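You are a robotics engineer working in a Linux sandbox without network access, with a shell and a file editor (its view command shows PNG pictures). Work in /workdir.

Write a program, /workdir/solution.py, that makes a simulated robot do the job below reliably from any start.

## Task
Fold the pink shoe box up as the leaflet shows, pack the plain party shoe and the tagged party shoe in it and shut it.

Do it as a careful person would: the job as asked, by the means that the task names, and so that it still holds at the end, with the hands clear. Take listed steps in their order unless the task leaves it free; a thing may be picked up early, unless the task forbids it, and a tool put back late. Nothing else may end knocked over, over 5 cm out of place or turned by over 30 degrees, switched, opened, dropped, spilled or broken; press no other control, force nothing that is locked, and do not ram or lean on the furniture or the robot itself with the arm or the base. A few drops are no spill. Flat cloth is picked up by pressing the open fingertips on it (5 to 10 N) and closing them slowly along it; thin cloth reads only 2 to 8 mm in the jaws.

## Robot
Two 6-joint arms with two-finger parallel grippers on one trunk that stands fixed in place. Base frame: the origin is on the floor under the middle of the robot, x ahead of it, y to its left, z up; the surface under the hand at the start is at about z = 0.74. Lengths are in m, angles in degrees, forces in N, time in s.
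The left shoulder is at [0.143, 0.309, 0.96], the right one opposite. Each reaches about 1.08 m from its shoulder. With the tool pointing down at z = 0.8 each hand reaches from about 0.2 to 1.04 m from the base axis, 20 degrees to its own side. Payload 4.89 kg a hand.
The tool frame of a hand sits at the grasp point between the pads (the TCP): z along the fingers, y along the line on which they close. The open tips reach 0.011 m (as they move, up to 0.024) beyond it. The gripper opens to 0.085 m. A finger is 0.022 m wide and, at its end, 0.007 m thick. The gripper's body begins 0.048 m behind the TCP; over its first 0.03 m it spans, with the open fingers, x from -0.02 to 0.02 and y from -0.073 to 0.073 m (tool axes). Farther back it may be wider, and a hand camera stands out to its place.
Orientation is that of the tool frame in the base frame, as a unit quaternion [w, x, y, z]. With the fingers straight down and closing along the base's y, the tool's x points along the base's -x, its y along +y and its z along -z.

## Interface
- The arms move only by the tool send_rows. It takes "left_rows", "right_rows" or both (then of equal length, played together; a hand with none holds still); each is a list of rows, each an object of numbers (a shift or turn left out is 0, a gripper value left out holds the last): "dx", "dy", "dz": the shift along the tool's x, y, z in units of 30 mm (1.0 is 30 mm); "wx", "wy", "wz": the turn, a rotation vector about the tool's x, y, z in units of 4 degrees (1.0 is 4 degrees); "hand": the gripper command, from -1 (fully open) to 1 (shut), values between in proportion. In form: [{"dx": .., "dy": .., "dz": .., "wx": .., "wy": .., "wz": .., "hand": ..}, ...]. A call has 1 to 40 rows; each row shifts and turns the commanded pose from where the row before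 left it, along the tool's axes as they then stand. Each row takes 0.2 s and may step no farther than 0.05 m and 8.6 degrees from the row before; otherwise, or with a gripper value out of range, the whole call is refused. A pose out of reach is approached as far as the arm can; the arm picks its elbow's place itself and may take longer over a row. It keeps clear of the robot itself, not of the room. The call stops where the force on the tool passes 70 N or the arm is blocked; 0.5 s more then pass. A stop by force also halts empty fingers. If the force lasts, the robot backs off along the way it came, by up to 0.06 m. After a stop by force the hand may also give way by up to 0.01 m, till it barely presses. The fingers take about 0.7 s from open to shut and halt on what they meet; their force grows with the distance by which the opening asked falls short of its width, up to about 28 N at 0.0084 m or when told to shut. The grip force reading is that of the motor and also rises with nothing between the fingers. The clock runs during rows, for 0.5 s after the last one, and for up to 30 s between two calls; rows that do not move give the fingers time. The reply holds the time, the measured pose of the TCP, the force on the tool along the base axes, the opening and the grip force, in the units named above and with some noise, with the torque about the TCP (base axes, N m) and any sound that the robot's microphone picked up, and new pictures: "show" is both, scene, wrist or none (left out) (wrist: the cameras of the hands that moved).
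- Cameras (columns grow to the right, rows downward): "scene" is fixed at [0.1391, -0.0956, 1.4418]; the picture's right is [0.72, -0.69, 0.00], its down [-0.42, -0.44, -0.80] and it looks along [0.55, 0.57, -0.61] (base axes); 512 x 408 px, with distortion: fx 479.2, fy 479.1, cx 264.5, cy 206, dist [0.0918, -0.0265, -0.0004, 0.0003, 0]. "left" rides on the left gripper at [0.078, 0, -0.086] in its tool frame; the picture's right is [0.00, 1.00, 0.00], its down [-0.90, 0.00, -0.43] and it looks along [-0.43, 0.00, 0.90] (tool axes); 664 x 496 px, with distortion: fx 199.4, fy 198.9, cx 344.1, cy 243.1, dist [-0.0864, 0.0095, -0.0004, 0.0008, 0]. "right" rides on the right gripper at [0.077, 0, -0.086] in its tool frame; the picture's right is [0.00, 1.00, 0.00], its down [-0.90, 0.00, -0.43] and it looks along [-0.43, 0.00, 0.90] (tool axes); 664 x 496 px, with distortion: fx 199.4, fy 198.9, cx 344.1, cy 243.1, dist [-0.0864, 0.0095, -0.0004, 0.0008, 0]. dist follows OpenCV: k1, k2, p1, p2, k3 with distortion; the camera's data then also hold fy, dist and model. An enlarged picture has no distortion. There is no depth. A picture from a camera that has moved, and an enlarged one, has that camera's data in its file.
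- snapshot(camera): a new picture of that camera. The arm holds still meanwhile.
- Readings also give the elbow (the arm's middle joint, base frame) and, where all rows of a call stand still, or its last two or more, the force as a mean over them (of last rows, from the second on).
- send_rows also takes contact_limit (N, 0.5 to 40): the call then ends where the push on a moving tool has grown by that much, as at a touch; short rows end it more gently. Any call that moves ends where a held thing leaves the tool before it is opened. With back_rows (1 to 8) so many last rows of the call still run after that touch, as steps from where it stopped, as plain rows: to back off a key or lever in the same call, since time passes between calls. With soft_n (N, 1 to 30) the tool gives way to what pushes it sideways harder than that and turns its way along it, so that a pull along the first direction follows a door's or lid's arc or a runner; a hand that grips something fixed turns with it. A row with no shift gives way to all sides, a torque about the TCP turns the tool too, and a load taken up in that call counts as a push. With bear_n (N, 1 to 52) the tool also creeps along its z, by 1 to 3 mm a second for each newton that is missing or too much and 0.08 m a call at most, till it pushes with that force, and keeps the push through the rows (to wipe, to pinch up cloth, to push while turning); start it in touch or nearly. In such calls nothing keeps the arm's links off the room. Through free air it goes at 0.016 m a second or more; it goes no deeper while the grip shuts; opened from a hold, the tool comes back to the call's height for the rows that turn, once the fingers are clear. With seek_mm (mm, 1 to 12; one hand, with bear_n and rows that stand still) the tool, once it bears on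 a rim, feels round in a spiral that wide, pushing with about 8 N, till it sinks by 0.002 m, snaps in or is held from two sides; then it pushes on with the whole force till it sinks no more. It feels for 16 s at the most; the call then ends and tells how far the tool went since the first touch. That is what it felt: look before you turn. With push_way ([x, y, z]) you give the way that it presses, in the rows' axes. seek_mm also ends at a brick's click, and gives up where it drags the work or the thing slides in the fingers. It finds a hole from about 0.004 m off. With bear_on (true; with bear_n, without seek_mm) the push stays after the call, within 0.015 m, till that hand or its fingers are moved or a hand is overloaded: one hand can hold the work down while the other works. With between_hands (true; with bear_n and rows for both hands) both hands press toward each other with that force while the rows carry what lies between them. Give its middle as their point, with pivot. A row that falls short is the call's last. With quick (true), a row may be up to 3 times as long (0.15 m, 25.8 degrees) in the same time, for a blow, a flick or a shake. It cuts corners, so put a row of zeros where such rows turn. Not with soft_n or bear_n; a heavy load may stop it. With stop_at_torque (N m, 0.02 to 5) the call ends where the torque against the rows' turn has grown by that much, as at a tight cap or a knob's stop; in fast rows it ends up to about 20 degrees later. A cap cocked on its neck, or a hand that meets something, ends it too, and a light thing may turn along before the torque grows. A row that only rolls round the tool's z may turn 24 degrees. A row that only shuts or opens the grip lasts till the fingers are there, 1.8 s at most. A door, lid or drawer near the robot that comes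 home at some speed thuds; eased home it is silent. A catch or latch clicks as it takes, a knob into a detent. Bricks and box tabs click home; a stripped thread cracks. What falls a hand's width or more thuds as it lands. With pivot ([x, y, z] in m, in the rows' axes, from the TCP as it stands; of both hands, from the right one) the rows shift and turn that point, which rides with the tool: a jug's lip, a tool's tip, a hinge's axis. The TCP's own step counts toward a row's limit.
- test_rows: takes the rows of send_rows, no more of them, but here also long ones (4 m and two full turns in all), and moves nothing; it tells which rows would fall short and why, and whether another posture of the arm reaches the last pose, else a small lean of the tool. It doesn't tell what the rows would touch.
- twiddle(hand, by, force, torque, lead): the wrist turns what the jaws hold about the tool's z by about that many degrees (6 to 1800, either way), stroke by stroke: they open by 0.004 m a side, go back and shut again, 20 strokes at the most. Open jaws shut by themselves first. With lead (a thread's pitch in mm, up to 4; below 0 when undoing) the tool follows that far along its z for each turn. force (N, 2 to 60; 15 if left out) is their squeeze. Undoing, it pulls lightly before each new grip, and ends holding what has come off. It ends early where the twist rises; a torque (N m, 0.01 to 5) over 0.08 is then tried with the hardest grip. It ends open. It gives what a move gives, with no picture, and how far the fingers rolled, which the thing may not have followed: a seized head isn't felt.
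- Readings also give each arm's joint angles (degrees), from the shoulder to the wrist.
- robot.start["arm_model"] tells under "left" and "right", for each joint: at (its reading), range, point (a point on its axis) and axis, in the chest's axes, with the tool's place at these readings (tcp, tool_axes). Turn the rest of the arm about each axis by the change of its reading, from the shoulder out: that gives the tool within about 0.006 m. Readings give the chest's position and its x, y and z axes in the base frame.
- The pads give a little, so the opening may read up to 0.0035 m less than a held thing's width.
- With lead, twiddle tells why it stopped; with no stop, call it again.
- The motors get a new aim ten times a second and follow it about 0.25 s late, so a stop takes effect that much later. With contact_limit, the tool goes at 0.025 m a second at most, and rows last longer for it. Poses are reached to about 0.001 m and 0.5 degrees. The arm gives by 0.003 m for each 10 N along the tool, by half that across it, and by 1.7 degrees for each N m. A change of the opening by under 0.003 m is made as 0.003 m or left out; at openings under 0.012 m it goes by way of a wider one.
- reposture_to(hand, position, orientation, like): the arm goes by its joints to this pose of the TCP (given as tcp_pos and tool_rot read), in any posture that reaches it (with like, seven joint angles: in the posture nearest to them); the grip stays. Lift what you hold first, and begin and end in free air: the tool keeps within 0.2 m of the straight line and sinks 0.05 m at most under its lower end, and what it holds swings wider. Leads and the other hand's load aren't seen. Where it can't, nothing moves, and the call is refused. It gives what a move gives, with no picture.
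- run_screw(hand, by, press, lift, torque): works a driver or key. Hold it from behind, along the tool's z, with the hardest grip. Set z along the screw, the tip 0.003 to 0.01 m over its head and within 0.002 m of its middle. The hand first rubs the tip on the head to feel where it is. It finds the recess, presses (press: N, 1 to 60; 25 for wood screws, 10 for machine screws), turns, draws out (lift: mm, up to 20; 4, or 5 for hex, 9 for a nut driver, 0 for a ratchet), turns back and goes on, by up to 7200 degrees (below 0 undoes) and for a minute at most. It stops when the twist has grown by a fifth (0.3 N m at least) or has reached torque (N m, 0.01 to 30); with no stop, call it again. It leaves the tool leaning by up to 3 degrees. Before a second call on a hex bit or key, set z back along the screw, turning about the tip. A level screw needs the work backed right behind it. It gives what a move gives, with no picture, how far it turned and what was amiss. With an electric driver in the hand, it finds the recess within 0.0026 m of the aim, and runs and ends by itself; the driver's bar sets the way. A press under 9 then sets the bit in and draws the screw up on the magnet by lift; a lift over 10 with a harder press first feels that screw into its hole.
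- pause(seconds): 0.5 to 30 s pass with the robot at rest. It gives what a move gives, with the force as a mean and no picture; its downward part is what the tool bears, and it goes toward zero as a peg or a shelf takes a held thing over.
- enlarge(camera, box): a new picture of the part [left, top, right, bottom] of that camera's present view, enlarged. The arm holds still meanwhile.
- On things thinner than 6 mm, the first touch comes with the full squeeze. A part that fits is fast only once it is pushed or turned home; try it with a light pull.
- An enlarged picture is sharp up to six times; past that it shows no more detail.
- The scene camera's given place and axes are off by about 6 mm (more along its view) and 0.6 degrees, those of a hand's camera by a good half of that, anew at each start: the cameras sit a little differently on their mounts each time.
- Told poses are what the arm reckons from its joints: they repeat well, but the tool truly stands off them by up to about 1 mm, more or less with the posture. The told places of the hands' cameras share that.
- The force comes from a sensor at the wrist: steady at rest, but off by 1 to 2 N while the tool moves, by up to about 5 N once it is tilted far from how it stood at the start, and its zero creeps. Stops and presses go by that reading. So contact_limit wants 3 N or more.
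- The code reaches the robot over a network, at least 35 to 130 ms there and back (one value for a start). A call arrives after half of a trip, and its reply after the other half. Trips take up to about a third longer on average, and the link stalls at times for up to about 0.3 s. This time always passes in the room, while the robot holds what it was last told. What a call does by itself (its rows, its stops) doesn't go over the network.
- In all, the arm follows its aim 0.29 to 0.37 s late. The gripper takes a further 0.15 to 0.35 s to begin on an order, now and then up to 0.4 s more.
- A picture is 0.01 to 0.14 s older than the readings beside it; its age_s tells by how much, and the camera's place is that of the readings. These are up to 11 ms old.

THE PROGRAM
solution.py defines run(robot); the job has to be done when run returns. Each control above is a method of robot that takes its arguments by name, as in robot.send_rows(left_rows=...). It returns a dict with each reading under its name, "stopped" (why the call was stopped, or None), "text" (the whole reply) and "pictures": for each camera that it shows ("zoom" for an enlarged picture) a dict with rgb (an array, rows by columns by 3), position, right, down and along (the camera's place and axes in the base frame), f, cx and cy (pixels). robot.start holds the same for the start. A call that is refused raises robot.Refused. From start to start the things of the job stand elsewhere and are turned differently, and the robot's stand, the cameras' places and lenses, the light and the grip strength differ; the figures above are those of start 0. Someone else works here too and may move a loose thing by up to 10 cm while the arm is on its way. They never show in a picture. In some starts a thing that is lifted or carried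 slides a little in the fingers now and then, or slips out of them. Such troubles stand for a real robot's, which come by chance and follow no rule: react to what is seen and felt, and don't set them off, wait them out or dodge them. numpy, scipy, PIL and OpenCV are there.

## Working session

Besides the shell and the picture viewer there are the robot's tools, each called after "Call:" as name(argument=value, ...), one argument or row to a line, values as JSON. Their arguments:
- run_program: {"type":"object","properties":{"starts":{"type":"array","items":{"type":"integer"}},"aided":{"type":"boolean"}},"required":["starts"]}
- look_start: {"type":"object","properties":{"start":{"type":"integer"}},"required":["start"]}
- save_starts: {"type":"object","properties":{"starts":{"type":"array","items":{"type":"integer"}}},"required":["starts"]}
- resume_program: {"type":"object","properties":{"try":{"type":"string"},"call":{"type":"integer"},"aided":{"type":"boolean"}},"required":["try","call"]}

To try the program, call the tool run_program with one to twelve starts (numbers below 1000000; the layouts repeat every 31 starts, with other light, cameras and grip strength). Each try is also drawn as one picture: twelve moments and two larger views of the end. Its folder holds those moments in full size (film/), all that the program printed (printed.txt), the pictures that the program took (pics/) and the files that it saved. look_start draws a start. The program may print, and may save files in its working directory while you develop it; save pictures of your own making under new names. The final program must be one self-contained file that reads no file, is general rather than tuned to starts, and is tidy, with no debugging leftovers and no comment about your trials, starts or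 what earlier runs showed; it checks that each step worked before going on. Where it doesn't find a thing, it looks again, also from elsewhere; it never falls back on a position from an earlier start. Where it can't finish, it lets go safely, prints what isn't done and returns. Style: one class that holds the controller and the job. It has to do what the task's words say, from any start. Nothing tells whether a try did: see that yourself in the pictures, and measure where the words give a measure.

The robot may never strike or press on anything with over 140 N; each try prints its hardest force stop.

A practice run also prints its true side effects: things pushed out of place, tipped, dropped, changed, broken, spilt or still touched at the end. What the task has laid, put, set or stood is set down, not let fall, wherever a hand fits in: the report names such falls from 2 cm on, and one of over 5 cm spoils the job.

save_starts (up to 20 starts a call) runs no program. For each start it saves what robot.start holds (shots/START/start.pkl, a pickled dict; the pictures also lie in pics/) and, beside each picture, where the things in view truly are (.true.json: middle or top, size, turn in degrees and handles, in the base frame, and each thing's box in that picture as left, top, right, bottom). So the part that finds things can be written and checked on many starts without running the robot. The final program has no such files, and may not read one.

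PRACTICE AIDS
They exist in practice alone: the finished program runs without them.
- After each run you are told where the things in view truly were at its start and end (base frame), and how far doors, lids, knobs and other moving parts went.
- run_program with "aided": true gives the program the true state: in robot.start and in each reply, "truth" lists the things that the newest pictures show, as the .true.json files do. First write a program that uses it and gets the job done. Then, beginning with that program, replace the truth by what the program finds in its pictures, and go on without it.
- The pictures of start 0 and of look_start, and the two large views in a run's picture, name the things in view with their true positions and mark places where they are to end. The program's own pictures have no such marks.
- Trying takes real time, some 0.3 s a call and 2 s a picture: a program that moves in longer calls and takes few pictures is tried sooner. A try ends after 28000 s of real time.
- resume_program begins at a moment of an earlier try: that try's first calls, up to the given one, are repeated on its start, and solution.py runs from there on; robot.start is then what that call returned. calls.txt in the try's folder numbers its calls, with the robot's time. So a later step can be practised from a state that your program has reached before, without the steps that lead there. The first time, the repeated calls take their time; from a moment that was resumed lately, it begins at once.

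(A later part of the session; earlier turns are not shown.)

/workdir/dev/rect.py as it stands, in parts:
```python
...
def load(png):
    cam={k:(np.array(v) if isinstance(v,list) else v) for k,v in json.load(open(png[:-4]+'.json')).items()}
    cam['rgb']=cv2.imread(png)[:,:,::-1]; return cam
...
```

View /workdir/pics/sheet.png

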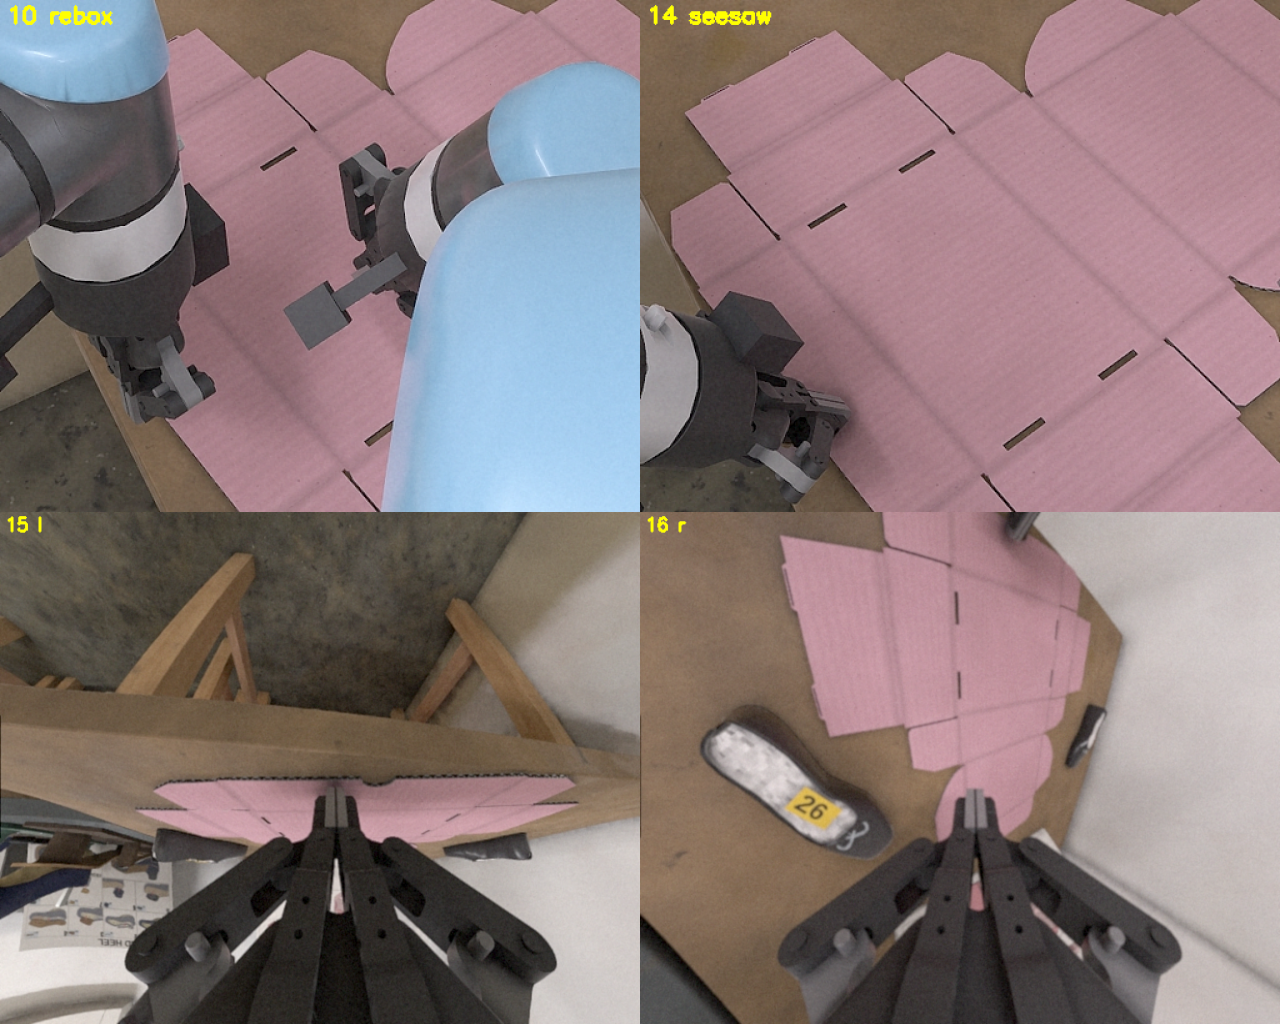

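```bash
cd /workdir; ls dev runs; cat dev/lib.py; cat dev/mk.sh
```

```text
dev:
e1.py
e2.py
e3.py
e4.py
e5.py
e6.py
e7.py
e8.py
e9.py
geo.py
lib.py
mk.sh
rect.py
sheet.py

runs:
002_start0
003_start10
004_start10
005_start10
006_start10
007_start10
008_start10
009_start10
010_start10
011_start10
012_start10
import numpy as np, cv2
from scipy.spatial.transform import Rotation as Rot
np.set_printoptions(precision=4, suppress=True, linewidth=200)
def A(*x): return np.array(x,float)
def unit(v): v=np.array(v,float); return v/np.linalg.norm(v)
def rot(axis,deg): return Rot.from_rotvec(unit(axis)*np.radians(deg)).as_matrix()
def quat2R(q): return Rot.from_quat([q[1],q[2],q[3],q[0]]).as_matrix()
def frame(z,x):
    z=unit(z); x=np.array(x,float); x=unit(x-z*(x@z)); return np.column_stack([x,np.cross(z,x),z])
def tip_len(w):
    y=-0.0057+w/2
    return 0.0107+np.sqrt(0.0575**2-y*y)-0.044
def project(cam,P):
    d=P-cam['position']; z=d@cam['along']; x=d@cam['right']/z; y=d@cam['down']/z
    if 'dist' in cam:
        k1,k2,p1,p2,k3=cam['dist']; r2=x*x+y*y; g=1+r2*(k1+r2*(k2+r2*k3))
        x,y=x*g+2*p1*x*y+p2*(r2+2*x*x),y*g+p1*(r2+2*y*y)+2*p2*x*y
    return np.stack([cam['f']*x+cam['cx'],cam.get('fy',cam['f'])*y+cam['cy']],-1)
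H=('left','right')
class Dev:
    def __init__(s,robot,box=None):
        s.r=robot; s.last=robot.start; s.cmd={}; s.w={}; s.n=0
        for h in H: s.sync(h); s.w[h]=min(0.085,s.last[h+'_gripper_width'])
        s.scene=None; s.off={h:(0,0,0) for h in H}
        if box: s.setbox(*box)
        else: s.truebox(robot.start)
    def setbox(s,x,y,a): s.c=A(x,y,0.74); s.B=rot([0,0,1],a)
    def truebox(s,rep):
        for t in s.things(rep):
            if t['name']=='pink shoe box': s.setbox(t['centre'][0],t['centre'][1],t['yaw']+90)
    def things(s,rep):
        t=rep.get('truth') or []
        return t['things'] if isinstance(t,dict) else t
    def sync(s,h): s.cmd[h]=(np.array(s.last[h+'_tcp_pos']),quat2R(s.last[h+'_tool_rot']))
    def P(s,u,v,z,R,w=0.0,off=(0,0,0)):
        "TCP pose from the fingertip's place (mm, box frame) and the tool's axes (box frame)"
        Rw=s.B@R; return (s.c+s.B@(A(u,v,z)/1000)-Rw[:,2]*tip_len(w)-Rw@A(*off)/1000,Rw,w)
    def tip(s,h):
        R=quat2R(s.last[h+'_tool_rot']); p=np.array(s.last[h+'_tcp_pos'])+R[:,2]*tip_len(s.last[h+'_gripper_width'])+R@A(*s.off[h])/1000
        return s.B.T@(p-s.c)*1000
    def F(s,h): return s.B.T@np.array(s.last[h+'_force'])
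    def go(s,left=None,right=None,step=0.03,turn=8,tag='',hold=0,**kw):
        paths={h:(p if isinstance(p,list) else [p]) for h,p in(('left',left),('right',right)) if p is not None}
        n=max(len(p) for p in paths.values())
        for p in paths.values(): p+= [p[-1]]*(n-len(p))
        rows={h:[] for h in paths}; cur={h:s.cmd[h]+(s.w[h],) for h in paths}
        for i in range(n):
            k=1
            for h in paths:
                k=max(k,int(np.ceil(np.linalg.norm(paths[h][i][0]-cur[h][0])/step-1e-6)),int(np.ceil(np.degrees(Rot.from_matrix(cur[h][1].T@paths[h][i][1]).magnitude())/turn-1e-6)))
            for h in paths:
                p0,R0,w0=cur[h]; p1,R1,w1=paths[h][i]; rv=Rot.from_matrix(R0.T@R1).as_rotvec()/k; R=R0
                for j in range(k):
                    d=R.T@(p1-p0)/k/0.03; e=np.degrees(rv)/4; w=w0+(w1-w0)*(j+1)/k
                    rows[h].append(dict(dx=d[0],dy=d[1],dz=d[2],wx=e[0],wy=e[1],wz=e[2],hand=float(np.clip(1-2*w/0.085,-1,1))))
                    R=R@Rot.from_rotvec(rv).as_matrix()
                cur[h]=paths[h][i]
        for h in paths: rows[h]+=[{}]*hold
        N=len(next(iter(rows.values())))
        for h in paths: s.cmd[h]=cur[h][:2]; s.w[h]=cur[h][2]
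        for i in range(0,N,40):
            s.last=s.r.send_rows(**{h+'_rows':[{a:float(b) for a,b in r.items()} for r in rows[h][i:i+40]] for h in paths},**kw); s.n+=1
            if s.last['stopped']:
                for h in paths: s.sync(h)
                break
        s.say(tag,paths); return s.last
    def say(s,tag,hs=H):
        out=f"[{s.n}] {s.last['clock']:.1f} {tag}"
        for h in hs:
            out+=f" | {h[0]} tip {np.round(s.tip(h),1)} F {np.round(s.F(h),1)} w {s.last[h+'_gripper_width']*1000:.1f} err {np.round(s.B.T@(np.array(s.last[h+'_tcp_pos'])-s.cmd[h][0])*1000,1)}"
        if s.last['stopped']: out+=' STOP '+str(s.last['stopped'])
        for l in s.last['text'].split('\n'):
            if 'sound' in l or 'click' in l or 'short' in l: out+=' ## '+l
        print(out)
    def state(s,rep,tag=''):
        o=[]
        for t in s.things(rep):
            nm=t['name']
            if 'now' in t and 'pink' in nm: o.append(''.join(w[0] for w in nm.split()[3:]).upper()+f"={t['now']:.0f}")
            elif nm=='pink shoe box': o.insert(0,f"box {np.round(s.B.T@(A(*t['centre'])-s.c)*1000,0)} yaw {t['yaw']} tilt {t['tilt']}")
        print('    TRUTH',tag,' '.join(o))
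    def look(s,tag='',cam='scene',at=(0,0,40),size=0.2):
        if cam=='scene':
            if s.scene is None:
                s.scene=s.r.start.get('pictures',{}).get('scene')
                if s.scene is None: s.scene=s.r.snapshot(camera='scene')['pictures']['scene']; s.n+=1
            c=s.scene; P=s.c+s.B@A(*at)/1000; m=project(c,P); r=size*c['f']/np.linalg.norm(P-c['position'])
            b=[max(0,m[0]-r),max(0,m[1]-r*.8),min(511,m[0]+r),min(407,m[1]+r*.8)]
            rep=s.r.enlarge(camera='scene',box=[int(x) for x in b]); pic=rep['pictures']['zoom']
        else:
            rep=s.r.snapshot(camera=cam); pic=rep['pictures'][cam]
        s.n+=1; s.state(rep,tag)
        im=np.ascontiguousarray(pic['rgb'][:,:,::-1]); cv2.putText(im,f'{s.n} {tag}',(5,18),0,0.6,(0,255,255),2)
        cv2.imwrite(f'v_{s.n:03d}.png',im); return rep
    def zoom(s,h,tag,box=(200,130,490,350)):
        r=s.r.enlarge(camera=h,box=list(box)); s.n+=1; s.state(r,tag)
        im=np.ascontiguousarray(r['pictures']['zoom']['rgb'][:,:,::-1]); cv2.putText(im,f'{s.n} {tag}',(5,18),0,0.6,(0,255,255),2)
        cv2.imwrite(f'v_{s.n:03d}.png',im); return r
D=A(0,0,-1)
def bear(d,h,n,**kw):
    d.last=d.r.send_rows(**{h+'_rows':[{}]*6},bear_n=n,bear_on=True,**kw); d.n+=1; d.sync(h); d.say('bear',[h])
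def T(lu=0,lv=0,cam=180):
    "tool axes: back end leaning lu, lv degrees toward +u, +v; camera toward azimuth cam"
    R=frame(D,[np.cos(np.radians(cam)),np.sin(np.radians(cam)),0]); n=np.hypot(lu,lv)
    return rot([-lv,lu,0],n)@R if n else R
def hold(d,h,u,v,R,n=20,z0=None):
    if z0: d.go(**{h:d.P(u,v,z0,R)})
    d.go(**{h:d.P(u,v,10,R)},step=0.015 if z0 else 0.03)
    bear(d,h,n,push_way=[float(x) for x in R.T@D])
def rise(d,h,dz,**kw):
    d.sync(h); p,R=d.cmd[h]; d.go(**{h:(p+A(0,0,dz/1000),R,d.w[h])},**kw)
def rebox(d,tag='rebox',cam='scene'):
    d.truebox(d.look(tag,cam))
sin=lambda a:np.sin(np.radians(a)); cos=lambda a:np.cos(np.radians(a))
#!/bin/sh
cd /workdir; cat dev/lib.py "$@" > solution.py
```

```bash
cd /workdir; cat dev/e7.py; echo ------; cat dev/e9.py; echo -----; cat runs/012_start10/printed.txt | head -80
```

```text
def run(robot):
    d=Dev(robot)
    RR=frame(rot([0,1,0],25)@D,[0,-1,0])
    RL=frame(rot([0,1,0],0.5)@D,[-1,0,0]); w=0.0; off=(-11,0,0); d.off['left']=off
    L=lambda u,z,R=RL:d.P(u,-30,z,R,w,off)
    d.go(left=L(-138,60),right=d.P(40,-30,60,RR),tag='above')
    d.go(right=d.P(40,-30,6,RR),left=L(-136,8))
    bear(d,'right',28,push_way=[float(x) for x in RR.T@D])
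    d.go(left=L(-136,-5),step=0.002,contact_limit=3,tag='touch')
    z0=d.tip('left')[2]
    d.go(left=L(-126,z0-0.5),hold=2,step=0.002,tag=f'push'); d.say('',['right'])
    ue=d.tip('left')[0]; uh=ue+63; r=uh+126
    arc=lambda a:L(uh-r*np.cos(np.radians(a)),z0-0.5+r*np.sin(np.radians(a)))
    for a0,a1 in((0,10),(10,20),(20,30),(30,45),(45,60)):
        d.go(left=[arc(a) for a in np.linspace(a0,a1,5)[1:]],hold=2,tag=f'a{a1}'); d.look(str(a1),'right')
    d.go(left=L(-150,60),step=0.01,tag='off'); d.look('off','right')
------
def run(robot):
    d=Dev(robot)
    RH=T(0,-30,180); RL=T(0.5,0,180); off=(-11,0,0); d.off['left']=off
    L=lambda u,z,R=RL:d.P(u,-30,z,R,0,off)
    d.go(left=L(-138,60),right=d.P(10,-30,60,RH))
    d.go(left=L(-137,8)); hold(d,'right',10,-30,RH,25)
    d.go(left=L(-137,-5),step=0.002,contact_limit=3,tag='touch')
    z0=d.tip('left')[2]
    d.go(left=L(-127,z0-0.5),hold=2,step=0.002,tag=f'push')
    ue=d.tip('left')[0]; uh=ue+63; r=uh+127
    arc=lambda a:L(uh-(r+a/30)*cos(a),z0-0.5+(r+a/30)*sin(a))
    d.go(left=[arc(a) for a in np.linspace(0,69,24)[1:]],hold=2,tag=f'lifted')
    d.go(left=L(-135,52),step=0.005); rise(d,'right',50); rebox(d)
    RP=T(-35,0,180); d.off['left']=(0,0,0)
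    d.go(left=d.P(-135,-30,70,RL)); RW=T(0,-55,90)
    d.go(left=d.P(-108,-30,50,RP),right=d.P(100,-170,120,T(0,-40,180)))
    d.go(left=[d.P(-69-48*cos(a),-30,48*sin(a)+9,RP) for a in (40,30,20,10,0)],step=0.005,hold=2,tag='seesaw')
    d.look('seesaw'); d.look('l','left'); d.look('r','right')
-----
[1] 2.8  | l tip [-138.1  -30.4   60. ] F [0.1 0.6 0.3] w 0.0 err [-0.2 -0.4 -0.1] | r tip [  9.5 -30.   59.9] F [-0.4 -1.  -0.8] w 0.0 err [-0.5  0.  -0.1]
[2] 3.9  | l tip [-137.4  -29.7    8.1] F [-0.1  0.2  0.4] w 0.0 err [-0.5  0.3  0.1]
[3] 5.0  | r tip [ 10.1 -29.8   9.3] F [-0.4 -0.7  0. ] w 0.0 err [ 0.1  0.1 -0.7]
[4] 6.9 bear | r tip [ 10.1 -29.4   3.3] F [-3.9 -5.3 24.4] w 0.0 err [0. 0. 0.]
[5] 8.9 touch | l tip [-137.8  -30.4    0.3] F [0.  0.3 0.4] w 0.0 err [0. 0. 0.] STOP stopped in row 7 (left hand): the force on the tool changed by as much as was asked; the commanded pose now lies on the row's line, as far along as the tool got
[6] 11.2 push | l tip [-130.1  -29.1   -0.2] F [-10.5  -0.1   4.9] w 0.0 err [-2.9  0.8  0.1]
[7] 16.9 lifted | l tip [-89.5 -29.4  56.8] F [-0.4 -0.  -0.2] w 0.0 err [-0.1  0.6 -1.1]
[8] 19.6  | l tip [-134.8  -29.9   51.3] F [0.8 0.4 0. ] w 0.0 err [ 0.1  0.2 -0.7]
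[9] 20.7  | r tip [ 10.  -29.   39.7] F [ 0.9 -0.6 -1.2] w 0.0 err [ -1.5   0.9 -13.2]
    TRUTH rebox box [2. 1. 1.] yaw -126.0 tilt 0 FW=0 ROW=0 BW=0 RFE=0 RBE=0 RWT=-0 RIW=-0 LFE=0 LOW=0 L=0 LBE=0 RLW=0
[11] 21.8  | l tip [-134.7  -29.1   69.7] F [-0.3 -0.2 -0.3] w 0.0 err [ 0.3  0.9 -0.3]
[12] 23.9  | l tip [-107.4  -28.9   49.8] F [-0.4  0.8  0.4] w 0.0 err [ 0.6  1.1 -0.2] | r tip [  98.4 -168.2  109. ] F [ 0.1 -0.6 -0.8] w 0.0 err [ -1.5   2.1 -10.8]
[13] 27.2 seesaw | l tip [-116.5  -28.9    9.2] F [-0.2  2.2  2.9] w 0.0 err [0.6 1.1 0.2]
    TRUTH seesaw box [0. 0. 2.] yaw -126.0 tilt 0 FW=-0 RFE=0 RBE=0 RWT=-0 RIW=-0 ROW=0 LFE=0 RLW=0 LOW=0 BW=0 LWT=-0 L=0
    TRUTH l box [0. 0. 2.] yaw -126.0 tilt 0 FW=-0 RFE=0 RBE=0 RWT=-0 RIW=-0 ROW=0 LFE=0 RLW=0 LOW=0 BW=0 LWT=-0 L=0
    TRUTH r box [0. 0. 2.] yaw -126.0 tilt 0 FW=-0 RFE=0 RBE=0 RWT=-0 RIW=-0 ROW=0 LFE=0 RLW=0 LOW=0 BW=0 LWT=-0 L=0
```

View /workdir/start0/pics/000_scene.png

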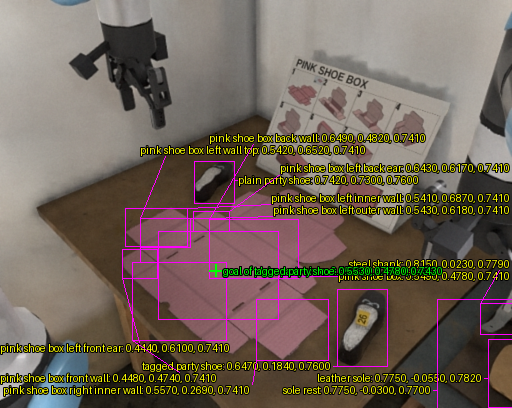

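```bash
cd /workdir; python3 -c "
import pickle,numpy as np
s=pickle.load(open('shots/10/start.pkl','rb'))
print(s.keys())
import json
print(json.dumps(s['arm_model'],default=lambda a:a.tolist())[:2500])
print(s['text'][:1500])
"; cat dev/geo.py | head -60; cat dev/sheet.py; cat dev/rect.py; tail -5 runs/012_start10/calls.txt | cut -c1-300; ls runs/012_start10 runs/012_start10/film
```

```text
dict_keys(['stopped', 'text', 'clock', 'left_tcp_pos', 'left_tool_rot', 'left_force', 'left_ft_torque', 'left_gripper_width', 'left_gripper_force', 'left_joint angles', 'left_elbow', 'right_tcp_pos', 'right_tool_rot', 'right_force', 'right_ft_torque', 'right_gripper_width', 'right_gripper_force', 'right_joint angles', 'right_elbow', 'chest position', 'chest axes', 'pictures', 'arm_model'])
{"left": {"at": [3.21, 18.93, 0.0, 90.58, 109.52, 89.97, 3.19], "range": [[-170.0, 170.0], [-95.0, 112.0], [0.0, 0.0], [2.0, 164.0], [-66.0, 273.0], [-170.0, 170.0], [-175.0, 175.0]], "point": [[0.06, 0.42, 0.0], [0.0523, 0.2822, 0.0], [0.0523, 0.2822, 0.0], [0.1973, 0.4053, 0.402], [0.5662, 0.3846, 0.2711], [0.559, 0.2578, 0.2711], [0.6589, 0.2521, 0.1711]], "axis": [[0.0, 0.0, -1.0], [0.056, 0.9984, 0.0], [0.0, 0.0, 0.0], [0.056, 0.9984, 0.0], [-0.056, -0.9984, 0.0], [0.9984, -0.056, 0.0001], [0.0, 0.0005, 1.0]], "slides": [false, false, false, false, false, false, false], "tcp": [0.6589, 0.252, 0.029], "tool_axes": [[-1.0, 0.0003, 0.0], [0.0003, 1.0, -0.0005], [0.0, -0.0005, -1.0]]}, "right": {"at": [1.26, 16.56, 0.0, 92.4, 108.99, 90.08, 1.21], "range": [[-170.0, 170.0], [-95.0, 112.0], [0.0, 0.0], [2.0, 164.0], [-66.0, 273.0], [-170.0, 170.0], [-175.0, 175.0]], "point": [[0.06, -0.42, 0.0], [0.057, -0.282, 0.0], [0.057, -0.282, 0.0], [0.181, -0.4103, 0.4074], [0.5516, -0.4022, 0.28], [0.5488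, -0.2752, 0.28], [0.6489, -0.2731, 0.18]], "axis": [[0.0, 0.0, 1.0], [-0.022, 0.9998, 0.0], [0.0, 0.0, 0.0], [-0.022, 0.9998, 0.0], [0.022, -0.9998, 0.0], [-0.9998, -0.022, -0.0006], [0.0006, -0.0013, -1.0]], "slides": [false, false, false, false, false, false, false], "tcp": [0.6489, -0.2733, 0.038], "tool_axes": [[-1.0, -0.0009, -0.0006], [-0.0009, 1.0, -0.0013], [0.0006, -0.0013, -1.0]]}}
clock: 0.0
left_tcp_pos: [0.6589, 0.2519, 0.9892]
left_tool_rot: [0.0, 0.0, 1.0, 0.0]
left_force: [0.0, 0.0, 0.0]
left_ft_torque: [0.0, 0.0, 0.0]
left_gripper_width: 0.0853
left_gripper_force: 0.1
left_joint angles: [3.2, 18.9, 0.0, 90.6, 109.5, 90.0, 3.2]
left_elbow: [0.197, 0.4049, 1.3621]
right_tcp_pos: [0.649, -0.2733, 0.998]
right_tool_rot: [0.0, 0.0, 1.0, -0.001]
right_force: [0.0, 0.0, 0.0]
right_ft_torque: [0.0, 0.0, 0.0]
right_gripper_width: 0.0853
right_gripper_force: 0.1
right_joint angles: [1.3, 16.6, 0.0, 92.4, 109.0, 90.1, 1.2]
right_elbow: [0.1811, -0.4101, 1.3671]
chest position: [-0.0001, 0.0001, 0.96]
chest axes: [[1.0, -0.0002, 0.0], [0.0002, 1.0, 0.0], [0.0, 0.0, 1.0]]
import json,glob,numpy as np,collections,pickle
acc=collections.defaultdict(list)
for s in range(16):
    d={}
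    for f in glob.glob(f'shots/{s}/pics/*.true.json'):
        for t in json.load(open(f))['things']: d[t['name']]=t
    b=d['pink shoe box']; c=np.array(b['centre']); a=np.radians(b['yaw']+90)
    R=np.array([[np.cos(a),np.sin(a),0],[-np.sin(a),np.cos(a),0],[0,0,1]])
    c[2]=0.74
    for k,t in d.items():
        if 'pivot' in t:
            acc[k].append(np.r_[R@(np.array(t['pivot'])-c),R@(np.array(t['centre'])-c)])
    st=pickle.load(open(f'shots/{s}/start.pkl','rb'))
    out=[f'{s:2d} c={c[:2]} a={np.degrees(a):.0f}']
    for k in ['plain party shoe','tagged party shoe','leaflet']:
        if k in d: out.append(f"{k[:5]} {np.round((R@(np.array(d[k]['centre'])-c))[:2],3)} {d[k]['yaw']-np.degrees(a):.0f}")
    for h in('left','right'):
        p=np.array(st['arm_model'][h]['point'][0])+st['chest position']
        out.append(f"{h} {np.round((R@(p-c))[:2],2)}")
    print('  '.join(out)); print('       ',st['chest position'],st['left_tcp_pos'],st['right_tcp_pos'],st['left_tool_rot'],st['left_joint angles'],st['right_joint angles'])
    if 'leaflet' in d: print('      ',d['leaflet'])
for k,v in acc.items(): print(k,len(v),np.round(np.mean(v,0)*1000,1))
import sys,glob,cv2,numpy as np,os
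d=sys.argv[1] if len(sys.argv)>1 and sys.argv[1]!='-' else max(glob.glob('/workdir/runs/*'),key=lambda p:int(os.path.basename(p).split('_')[0]))
fs=sorted(glob.glob(d+'/**/v_*.png',recursive=True))
if len(sys.argv)>2: fs=eval('fs['+sys.argv[2]+']')
print(d,len(fs))
if fs:
    n=len(fs); cols=2 if n<=4 else 3 if n<=9 else 4
    W={2:640,3:512,4:440}[cols]; Hh=int(W*.8)
    ims=[cv2.resize(cv2.imread(f),(W,Hh),interpolation=cv2.INTER_AREA) for f in fs]
    ims=[np.clip(255*(i/255.)**0.75,0,255).astype(np.uint8) for i in ims]
    ims+=[ims[0]*0]*(-n%cols)
    cv2.imwrite('/workdir/pics/sheet.png',np.vstack([np.hstack(ims[i:i+cols]) for i in range(0,len(ims),cols)]))
if len(sys.argv)<=2: print(open(d+'/printed.txt').read())
import json,glob,numpy as np,pickle,cv2,sys
def project(cam,P):
    d=P-cam['position']; z=d@cam['along']; x=d@cam['right']/z; y=d@cam['down']/z
    if 'dist' in cam:
        k1,k2,p1,p2,k3=cam['dist']; r2=x*x+y*y; g=1+r2*(k1+r2*(k2+r2*k3))
        x,y=x*g+2*p1*x*y+p2*(r2+2*x*x),y*g+p1*(r2+2*y*y)+2*p2*x*y
    return np.stack([cam['f']*x+cam['cx'],cam.get('fy',cam['f'])*y+cam['cy']],-1)
def load(png):
    cam={k:(np.array(v) if isinstance(v,list) else v) for k,v in json.load(open(png[:-4]+'.json')).items()}
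    cam['rgb']=cv2.imread(png)[:,:,::-1]; return cam
def rect(cam,c,a,ur=(-.2,.4),vr=(-.35,.35),res=0.0005,z=0.743):
    u=np.arange(ur[1],ur[0],-res); v=np.arange(vr[1],vr[0],-res)
    V,U=np.meshgrid(v,u)
    P=np.stack([c[0]+U*np.cos(a)-V*np.sin(a),c[1]+U*np.sin(a)+V*np.cos(a),0*U+z],-1)
    m=project(cam,P).astype(np.float32)
    return cv2.remap(np.ascontiguousarray(cam['rgb']),m[...,0],m[...,1],cv2.INTER_CUBIC)
if __name__=='__main__':
    im=rect(load('runs/002_start0/pics/006_zoom.png'),(0.549,0.478),np.radians(2.2))
    cv2.imwrite('pics/rect.png',im[:,:,::-1])
12 23.9 s send_rows
13 27.2 s send_rows
14 27.3 s enlarge
15 27.4 s snapshot
16 27.5 s snapshot
runs/012_start10:
calls.txt
film
film.png
pics
printed.txt
solution.py
v_010.png
v_014.png
v_015.png
v_016.png

runs/012_start10/film:
00_0s.png
01_0s.png
02_7s.png
03_7s.png
04_7s.png
05_17s.png
06_17s.png
07_24s.png
08_24s.png
09_24s.png
10_28s.png
11_28s.png
```

```bash
cd /workdir; mkdir -p old; mv dev/e?.py dev/lib.py old/; cat > dev/core.py <<'EOF'
import numpy as np
import cv2
from scipy.spatial.transform import Rotation

HANDS = ('left', 'right')
U, V, Z = np.eye(3)


def vec(*x):
    return np.array(x, float)


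def unit(v):
    return np.asarray(v, float) / np.linalg.norm(v)


def sin(a):
    return np.sin(np.radians(a))


def cos(a):
    return np.cos(np.radians(a))


def turn(axis, degrees):
    return Rotation.from_rotvec(unit(axis) * np.radians(degrees)).as_matrix()


def frame(z, x):
    z = unit(z)
    x = unit(x - z * (x @ z))
    return np.column_stack([x, np.cross(z, x), z])


def tool(lean_u=0.0, lean_v=0.0, camera=180.0):
    """Axes of a tool that points down, its back end leaning toward +u and +v, its camera toward an azimuth."""
    axes = frame(-Z, vec(cos(camera), sin(camera), 0))
    lean = np.hypot(lean_u, lean_v)
    return turn(vec(-lean_v, lean_u, 0), lean) @ axes if lean else axes


def finger_reach(gap):
    """How far the fingertips reach beyond the TCP at an opening."""
    return np.sqrt(57.5 ** 2 - (gap / 2 - 5.7) ** 2) - 33.3


def project(cam, points):
    d = points - 1000 * np.asarray(cam['position'])
    depth = d @ cam['along']
    x, y = d @ cam['right'] / depth, d @ cam['down'] / depth
    if 'dist' in cam:
        k1, k2, p1, p2, k3 = cam['dist']
        r2 = x * x + y * y
        g = 1 + r2 * (k1 + r2 * (k2 + r2 * k3))
        x, y = x * g + 2 * p1 * x * y + p2 * (r2 + 2 * x * x), y * g + p1 * (r2 + 2 * y * y) + 2 * p2 * x * y
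    return np.stack([cam['f'] * x + cam['cx'], cam.get('fy', cam['f']) * y + cam['cy']], -1)


class Core:
    def __init__(self, robot):
        self.robot = robot
        self.now = robot.start
        self.aim = {}
        self.gap = {h: min(85.0, 1000 * self.now[h + '_gripper_width']) for h in HANDS}
        for h in HANDS:
            self.resync(h)
        self.origin, self.axes = np.zeros(3), np.eye(3)

    def place_box(self, x, y, angle):
        self.origin, self.axes = vec(x, y, 740.0), turn(Z, angle)

    def measured(self, h):
        w, x, y, z = self.now[h + '_tool_rot']
        return 1000 * np.array(self.now[h + '_tcp_pos']), Rotation.from_quat([x, y, z, w]).as_matrix()

    def resync(self, h):
        self.aim[h] = self.measured(h)

    def width(self, h):
        return 1000 * self.now[h + '_gripper_width']

    def tip(self, h):
        p, axes = self.measured(h)
        return self.axes.T @ (p + axes[:, 2] * finger_reach(self.width(h)) - self.origin)

    def force(self, h):
        return self.axes.T @ np.array(self.now[h + '_force'])

    def pose(self, tip, axes, gap=0.0):
        """The TCP pose that puts the point between the fingertips at a place in the box frame."""
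        axes = self.axes @ axes
        return self.origin + self.axes @ np.asarray(tip, float) - axes[:, 2] * finger_reach(gap), axes, gap

    def rows(self, paths, step, spin):
        length = max(len(p) for p in paths.values())
        at = {h: self.aim[h] + (self.gap[h],) for h in paths}
        rows = {h: [] for h in paths}
        for i in range(length):
            goal = {h: p[min(i, len(p) - 1)] for h, p in paths.items()}
            twist = {h: Rotation.from_matrix(at[h][1].T @ goal[h][1]).as_rotvec(degrees=True) for h in paths}
            count = max(1, *(int(np.ceil(max(np.linalg.norm(goal[h][0] - at[h][0]) / step,
                                             np.linalg.norm(twist[h]) / spin) - 1e-6)) for h in paths))
            for h in paths:
                axes = at[h][1]
                for j in range(1, count + 1):
                    shift = axes.T @ (goal[h][0] - at[h][0]) / count / 30
                    gap = at[h][2] + (goal[h][2] - at[h][2]) * j / count
                    values = [*shift, *(twist[h] / count / 4), np.clip(1 - 2 * gap / 85, -1, 1)]
                    rows[h].append(dict(zip(('dx', 'dy', 'dz', 'wx', 'wy', 'wz', 'hand'), map(float, values))))
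                    axes = axes @ Rotation.from_rotvec(twist[h] / count, degrees=True).as_matrix()
            at = goal
        return rows, at

    def move(self, paths, step=30.0, spin=8.0, wait=0, **options):
        """Play a pose or a list of poses for each hand; False where the robot stopped early."""
        paths = {h: p if isinstance(p, list) else [p] for h, p in paths.items()}
        rows, end = self.rows(paths, step, spin)
        for h in paths:
            rows[h] += [{}] * wait
            self.aim[h], self.gap[h] = end[h][:2], end[h][2]
        for i in range(0, len(rows[h]), 40):
            self.now = self.robot.send_rows(**{h + '_rows': r[i:i + 40] for h, r in rows.items()}, **options)
            if self.now['stopped']:
                for h in paths:
                    self.resync(h)
                return False
        return True

    def grip(self, h, gap):
        self.move({h: self.aim[h] + (gap,)}, wait=2)
        return self.width(h)

    def shift(self, h, by, **options):
        """Shift a hand that may be pressing on something, and take its aim anew in free air."""
        p, axes = self.aim[h]
        self.move({h: (p + self.axes @ by, axes, self.gap[h])}, **options)
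        self.resync(h)

    def press(self, h, tip, axes, newtons):
        """Set the shut fingers on a flat part of the card and leave them pressing there."""
        self.move({h: [self.pose(tip + 30 * Z, axes), self.pose(tip + 8 * Z, axes)]}, step=25)
        self.now = self.robot.send_rows(**{h + '_rows': [{}] * 8}, bear_n=newtons, bear_on=True,
                                        push_way=[float(x) for x in axes.T @ -Z])
        self.resync(h)
EOF
cat > dev/dbg.py <<'EOF'
np.set_printoptions(precision=1, suppress=True, linewidth=220)
class Spy:
    def __init__(s, robot): s.r = robot; s.start = robot.start; s.n = 0; s.Refused = robot.Refused
    def __getattr__(s, k):
        f = getattr(s.r, k)
        def g(**kw):
            out = f(**kw); s.n += 1; return out
        return g
class Debug:
    verbose = True
    def setup(s):
        s.scene = s.robot.start.get('pictures', {}).get('scene')
    def things(s, rep):
        t = rep.get('truth') or []
        return t['things'] if isinstance(t, dict) else t
    def truebox(s, rep):
        for t in s.things(rep):
            if t['name'] == 'pink shoe box':
                s.place_box(t['centre'][0] * 1000, t['centre'][1] * 1000, t['yaw'] + 90); return True
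    def move(s, paths, tag='', **kw):
        ok = super().move(paths, **kw)
        if tag or not ok or s.verbose: s.say(tag, paths)
        return ok
    def press(s, h, *a, **k):
        r = super().press(h, *a, **k); s.say('pressed', [h]); return r
    def say(s, tag, hs=HANDS):
        out = f"[{s.robot.n}] {tag}"
        for h in hs:
            e = s.axes.T @ (s.measured(h)[0] - s.aim[h][0])
            out += f" |{h[0]} {s.tip(h)} F{s.force(h)} w{s.width(h):.1f}" + (f" err{e}" if np.abs(e).max() > 1.2 else '')
        if s.now['stopped']: out += ' STOP ' + str(s.now['stopped'])[:90]
        for l in s.now['text'].split('\n'):
            if 'sound' in l or 'click' in l or 'short' in l: out += ' ## ' + l[:150]
        print(' '.join(out.split()))
    def state(s, rep, tag=''):
        o = []
        for t in s.things(rep):
            nm = t['name']
            if 'now' in t and 'pink' in nm: o.append(''.join(w[0] for w in nm.split()[3:]).upper() + f"={t['now']:.0f}")
            elif nm == 'pink shoe box':
                a = (t['yaw'] + 90 - np.degrees(np.arctan2(s.axes[1, 0], s.axes[0, 0])) + 180) % 360 - 180
                o.insert(0, f" box {s.axes.T @ (1000 * vec(*t['centre']) - s.origin)} a{a:.1f} t{t['tilt']}")
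        print('   TRUTH', tag, ' '.join(sorted(o)))
    def save(s, pic, tag):
        im = np.ascontiguousarray(pic['rgb'][:, :, ::-1]); cv2.putText(im, f'{s.robot.n} {tag}', (5, 18), 0, 0.6, (0, 255, 255), 2)
        cv2.imwrite(f'v_{s.robot.n:03d}.png', im)
    def peek(s, tag='', cam='scene', at=(0, 0, 40), size=200, rebox=False):
        if cam == 'scene':
            if s.scene is None: s.scene = s.robot.snapshot(camera='scene')['pictures']['scene']
            c = s.scene; P = s.origin + s.axes @ vec(*at); m = project(c, P); r = size * c['f'] / np.linalg.norm(P - 1000 * np.array(c['position']))
            b = [max(0, m[0] - r), max(0, m[1] - r * .8), min(511, m[0] + r), min(407, m[1] + r * .8)]
            rep = s.robot.enlarge(camera='scene', box=[int(x) for x in b]); pic = rep['pictures']['zoom']
        else:
            rep = s.robot.snapshot(camera=cam); pic = rep['pictures'][cam]
        s.state(rep, tag); s.save(pic, tag)
        if rebox: s.truebox(rep)
        return rep
EOF
cat > dev/mk.sh <<'EOF'
#!/bin/sh
cd /workdir; cat dev/core.py dev/dbg.py "$@" > solution.py
EOF
cat > dev/e10.py <<'EOF'
class J(Debug, Core):
    pass
def run(robot):
    d = J(Spy(robot)); d.setup(); d.truebox(robot.start)
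    for gap, cam in ((0, 180), (0, 110), (40, 250)):
        d.move({'left': d.pose((0, 0, 120), tool(0, 0, cam), gap)}, wait=3)
        d.peek(f'g{cam}', at=(0, 0, 230), size=170)
    RL = tool(0.5, 0, 180)
    L = lambda u, z: d.pose((u - 11, -30, z), RL)
    d.move({'left': L(-139, 60), 'right': d.pose((40, -30, 60), tool(0, -30))})
    d.move({'left': L(-137, 8)})
    d.press('right', vec(40, -30, 2.6), tool(0, -30), 45)
    d.move({'left': L(-137, -5)}, step=2, contact_limit=3)
    z0 = d.tip('left')[2]; f0 = d.force('left')
    u = -126
    d.move({'left': L(u, z0 - 0.5)}, step=2, wait=2); d.say('', ['right'])
    for i in range(3):
        n = -(d.force('left') - f0)[0]
        if n > 17: break
        u += min(4, (19 - n) / 3)
        d.move({'left': L(u, z0 - 0.5)}, step=1, wait=2); d.say('', ['right'])
    uh = d.tip('left')[0] + 11 + 63; r = uh - u
    arc = lambda a: L(uh - r * cos(a), z0 - 0.5 + r * sin(a))
    for a0, a1 in ((0, 8), (8, 16), (16, 30), (30, 48), (48, 66)):
        d.move({'left': [arc(a) for a in np.linspace(a0, a1, 6)[1:]]}, wait=2, tag=f'a{a1}')
    d.peek('up', 'right')
    d.move({'left': L(-150, 60)}, step=8); d.shift('right', 60 * Z); d.peek('off', rebox=True)
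EOF
dev/mk.sh dev/e10.py
```

```text
(no output)
```

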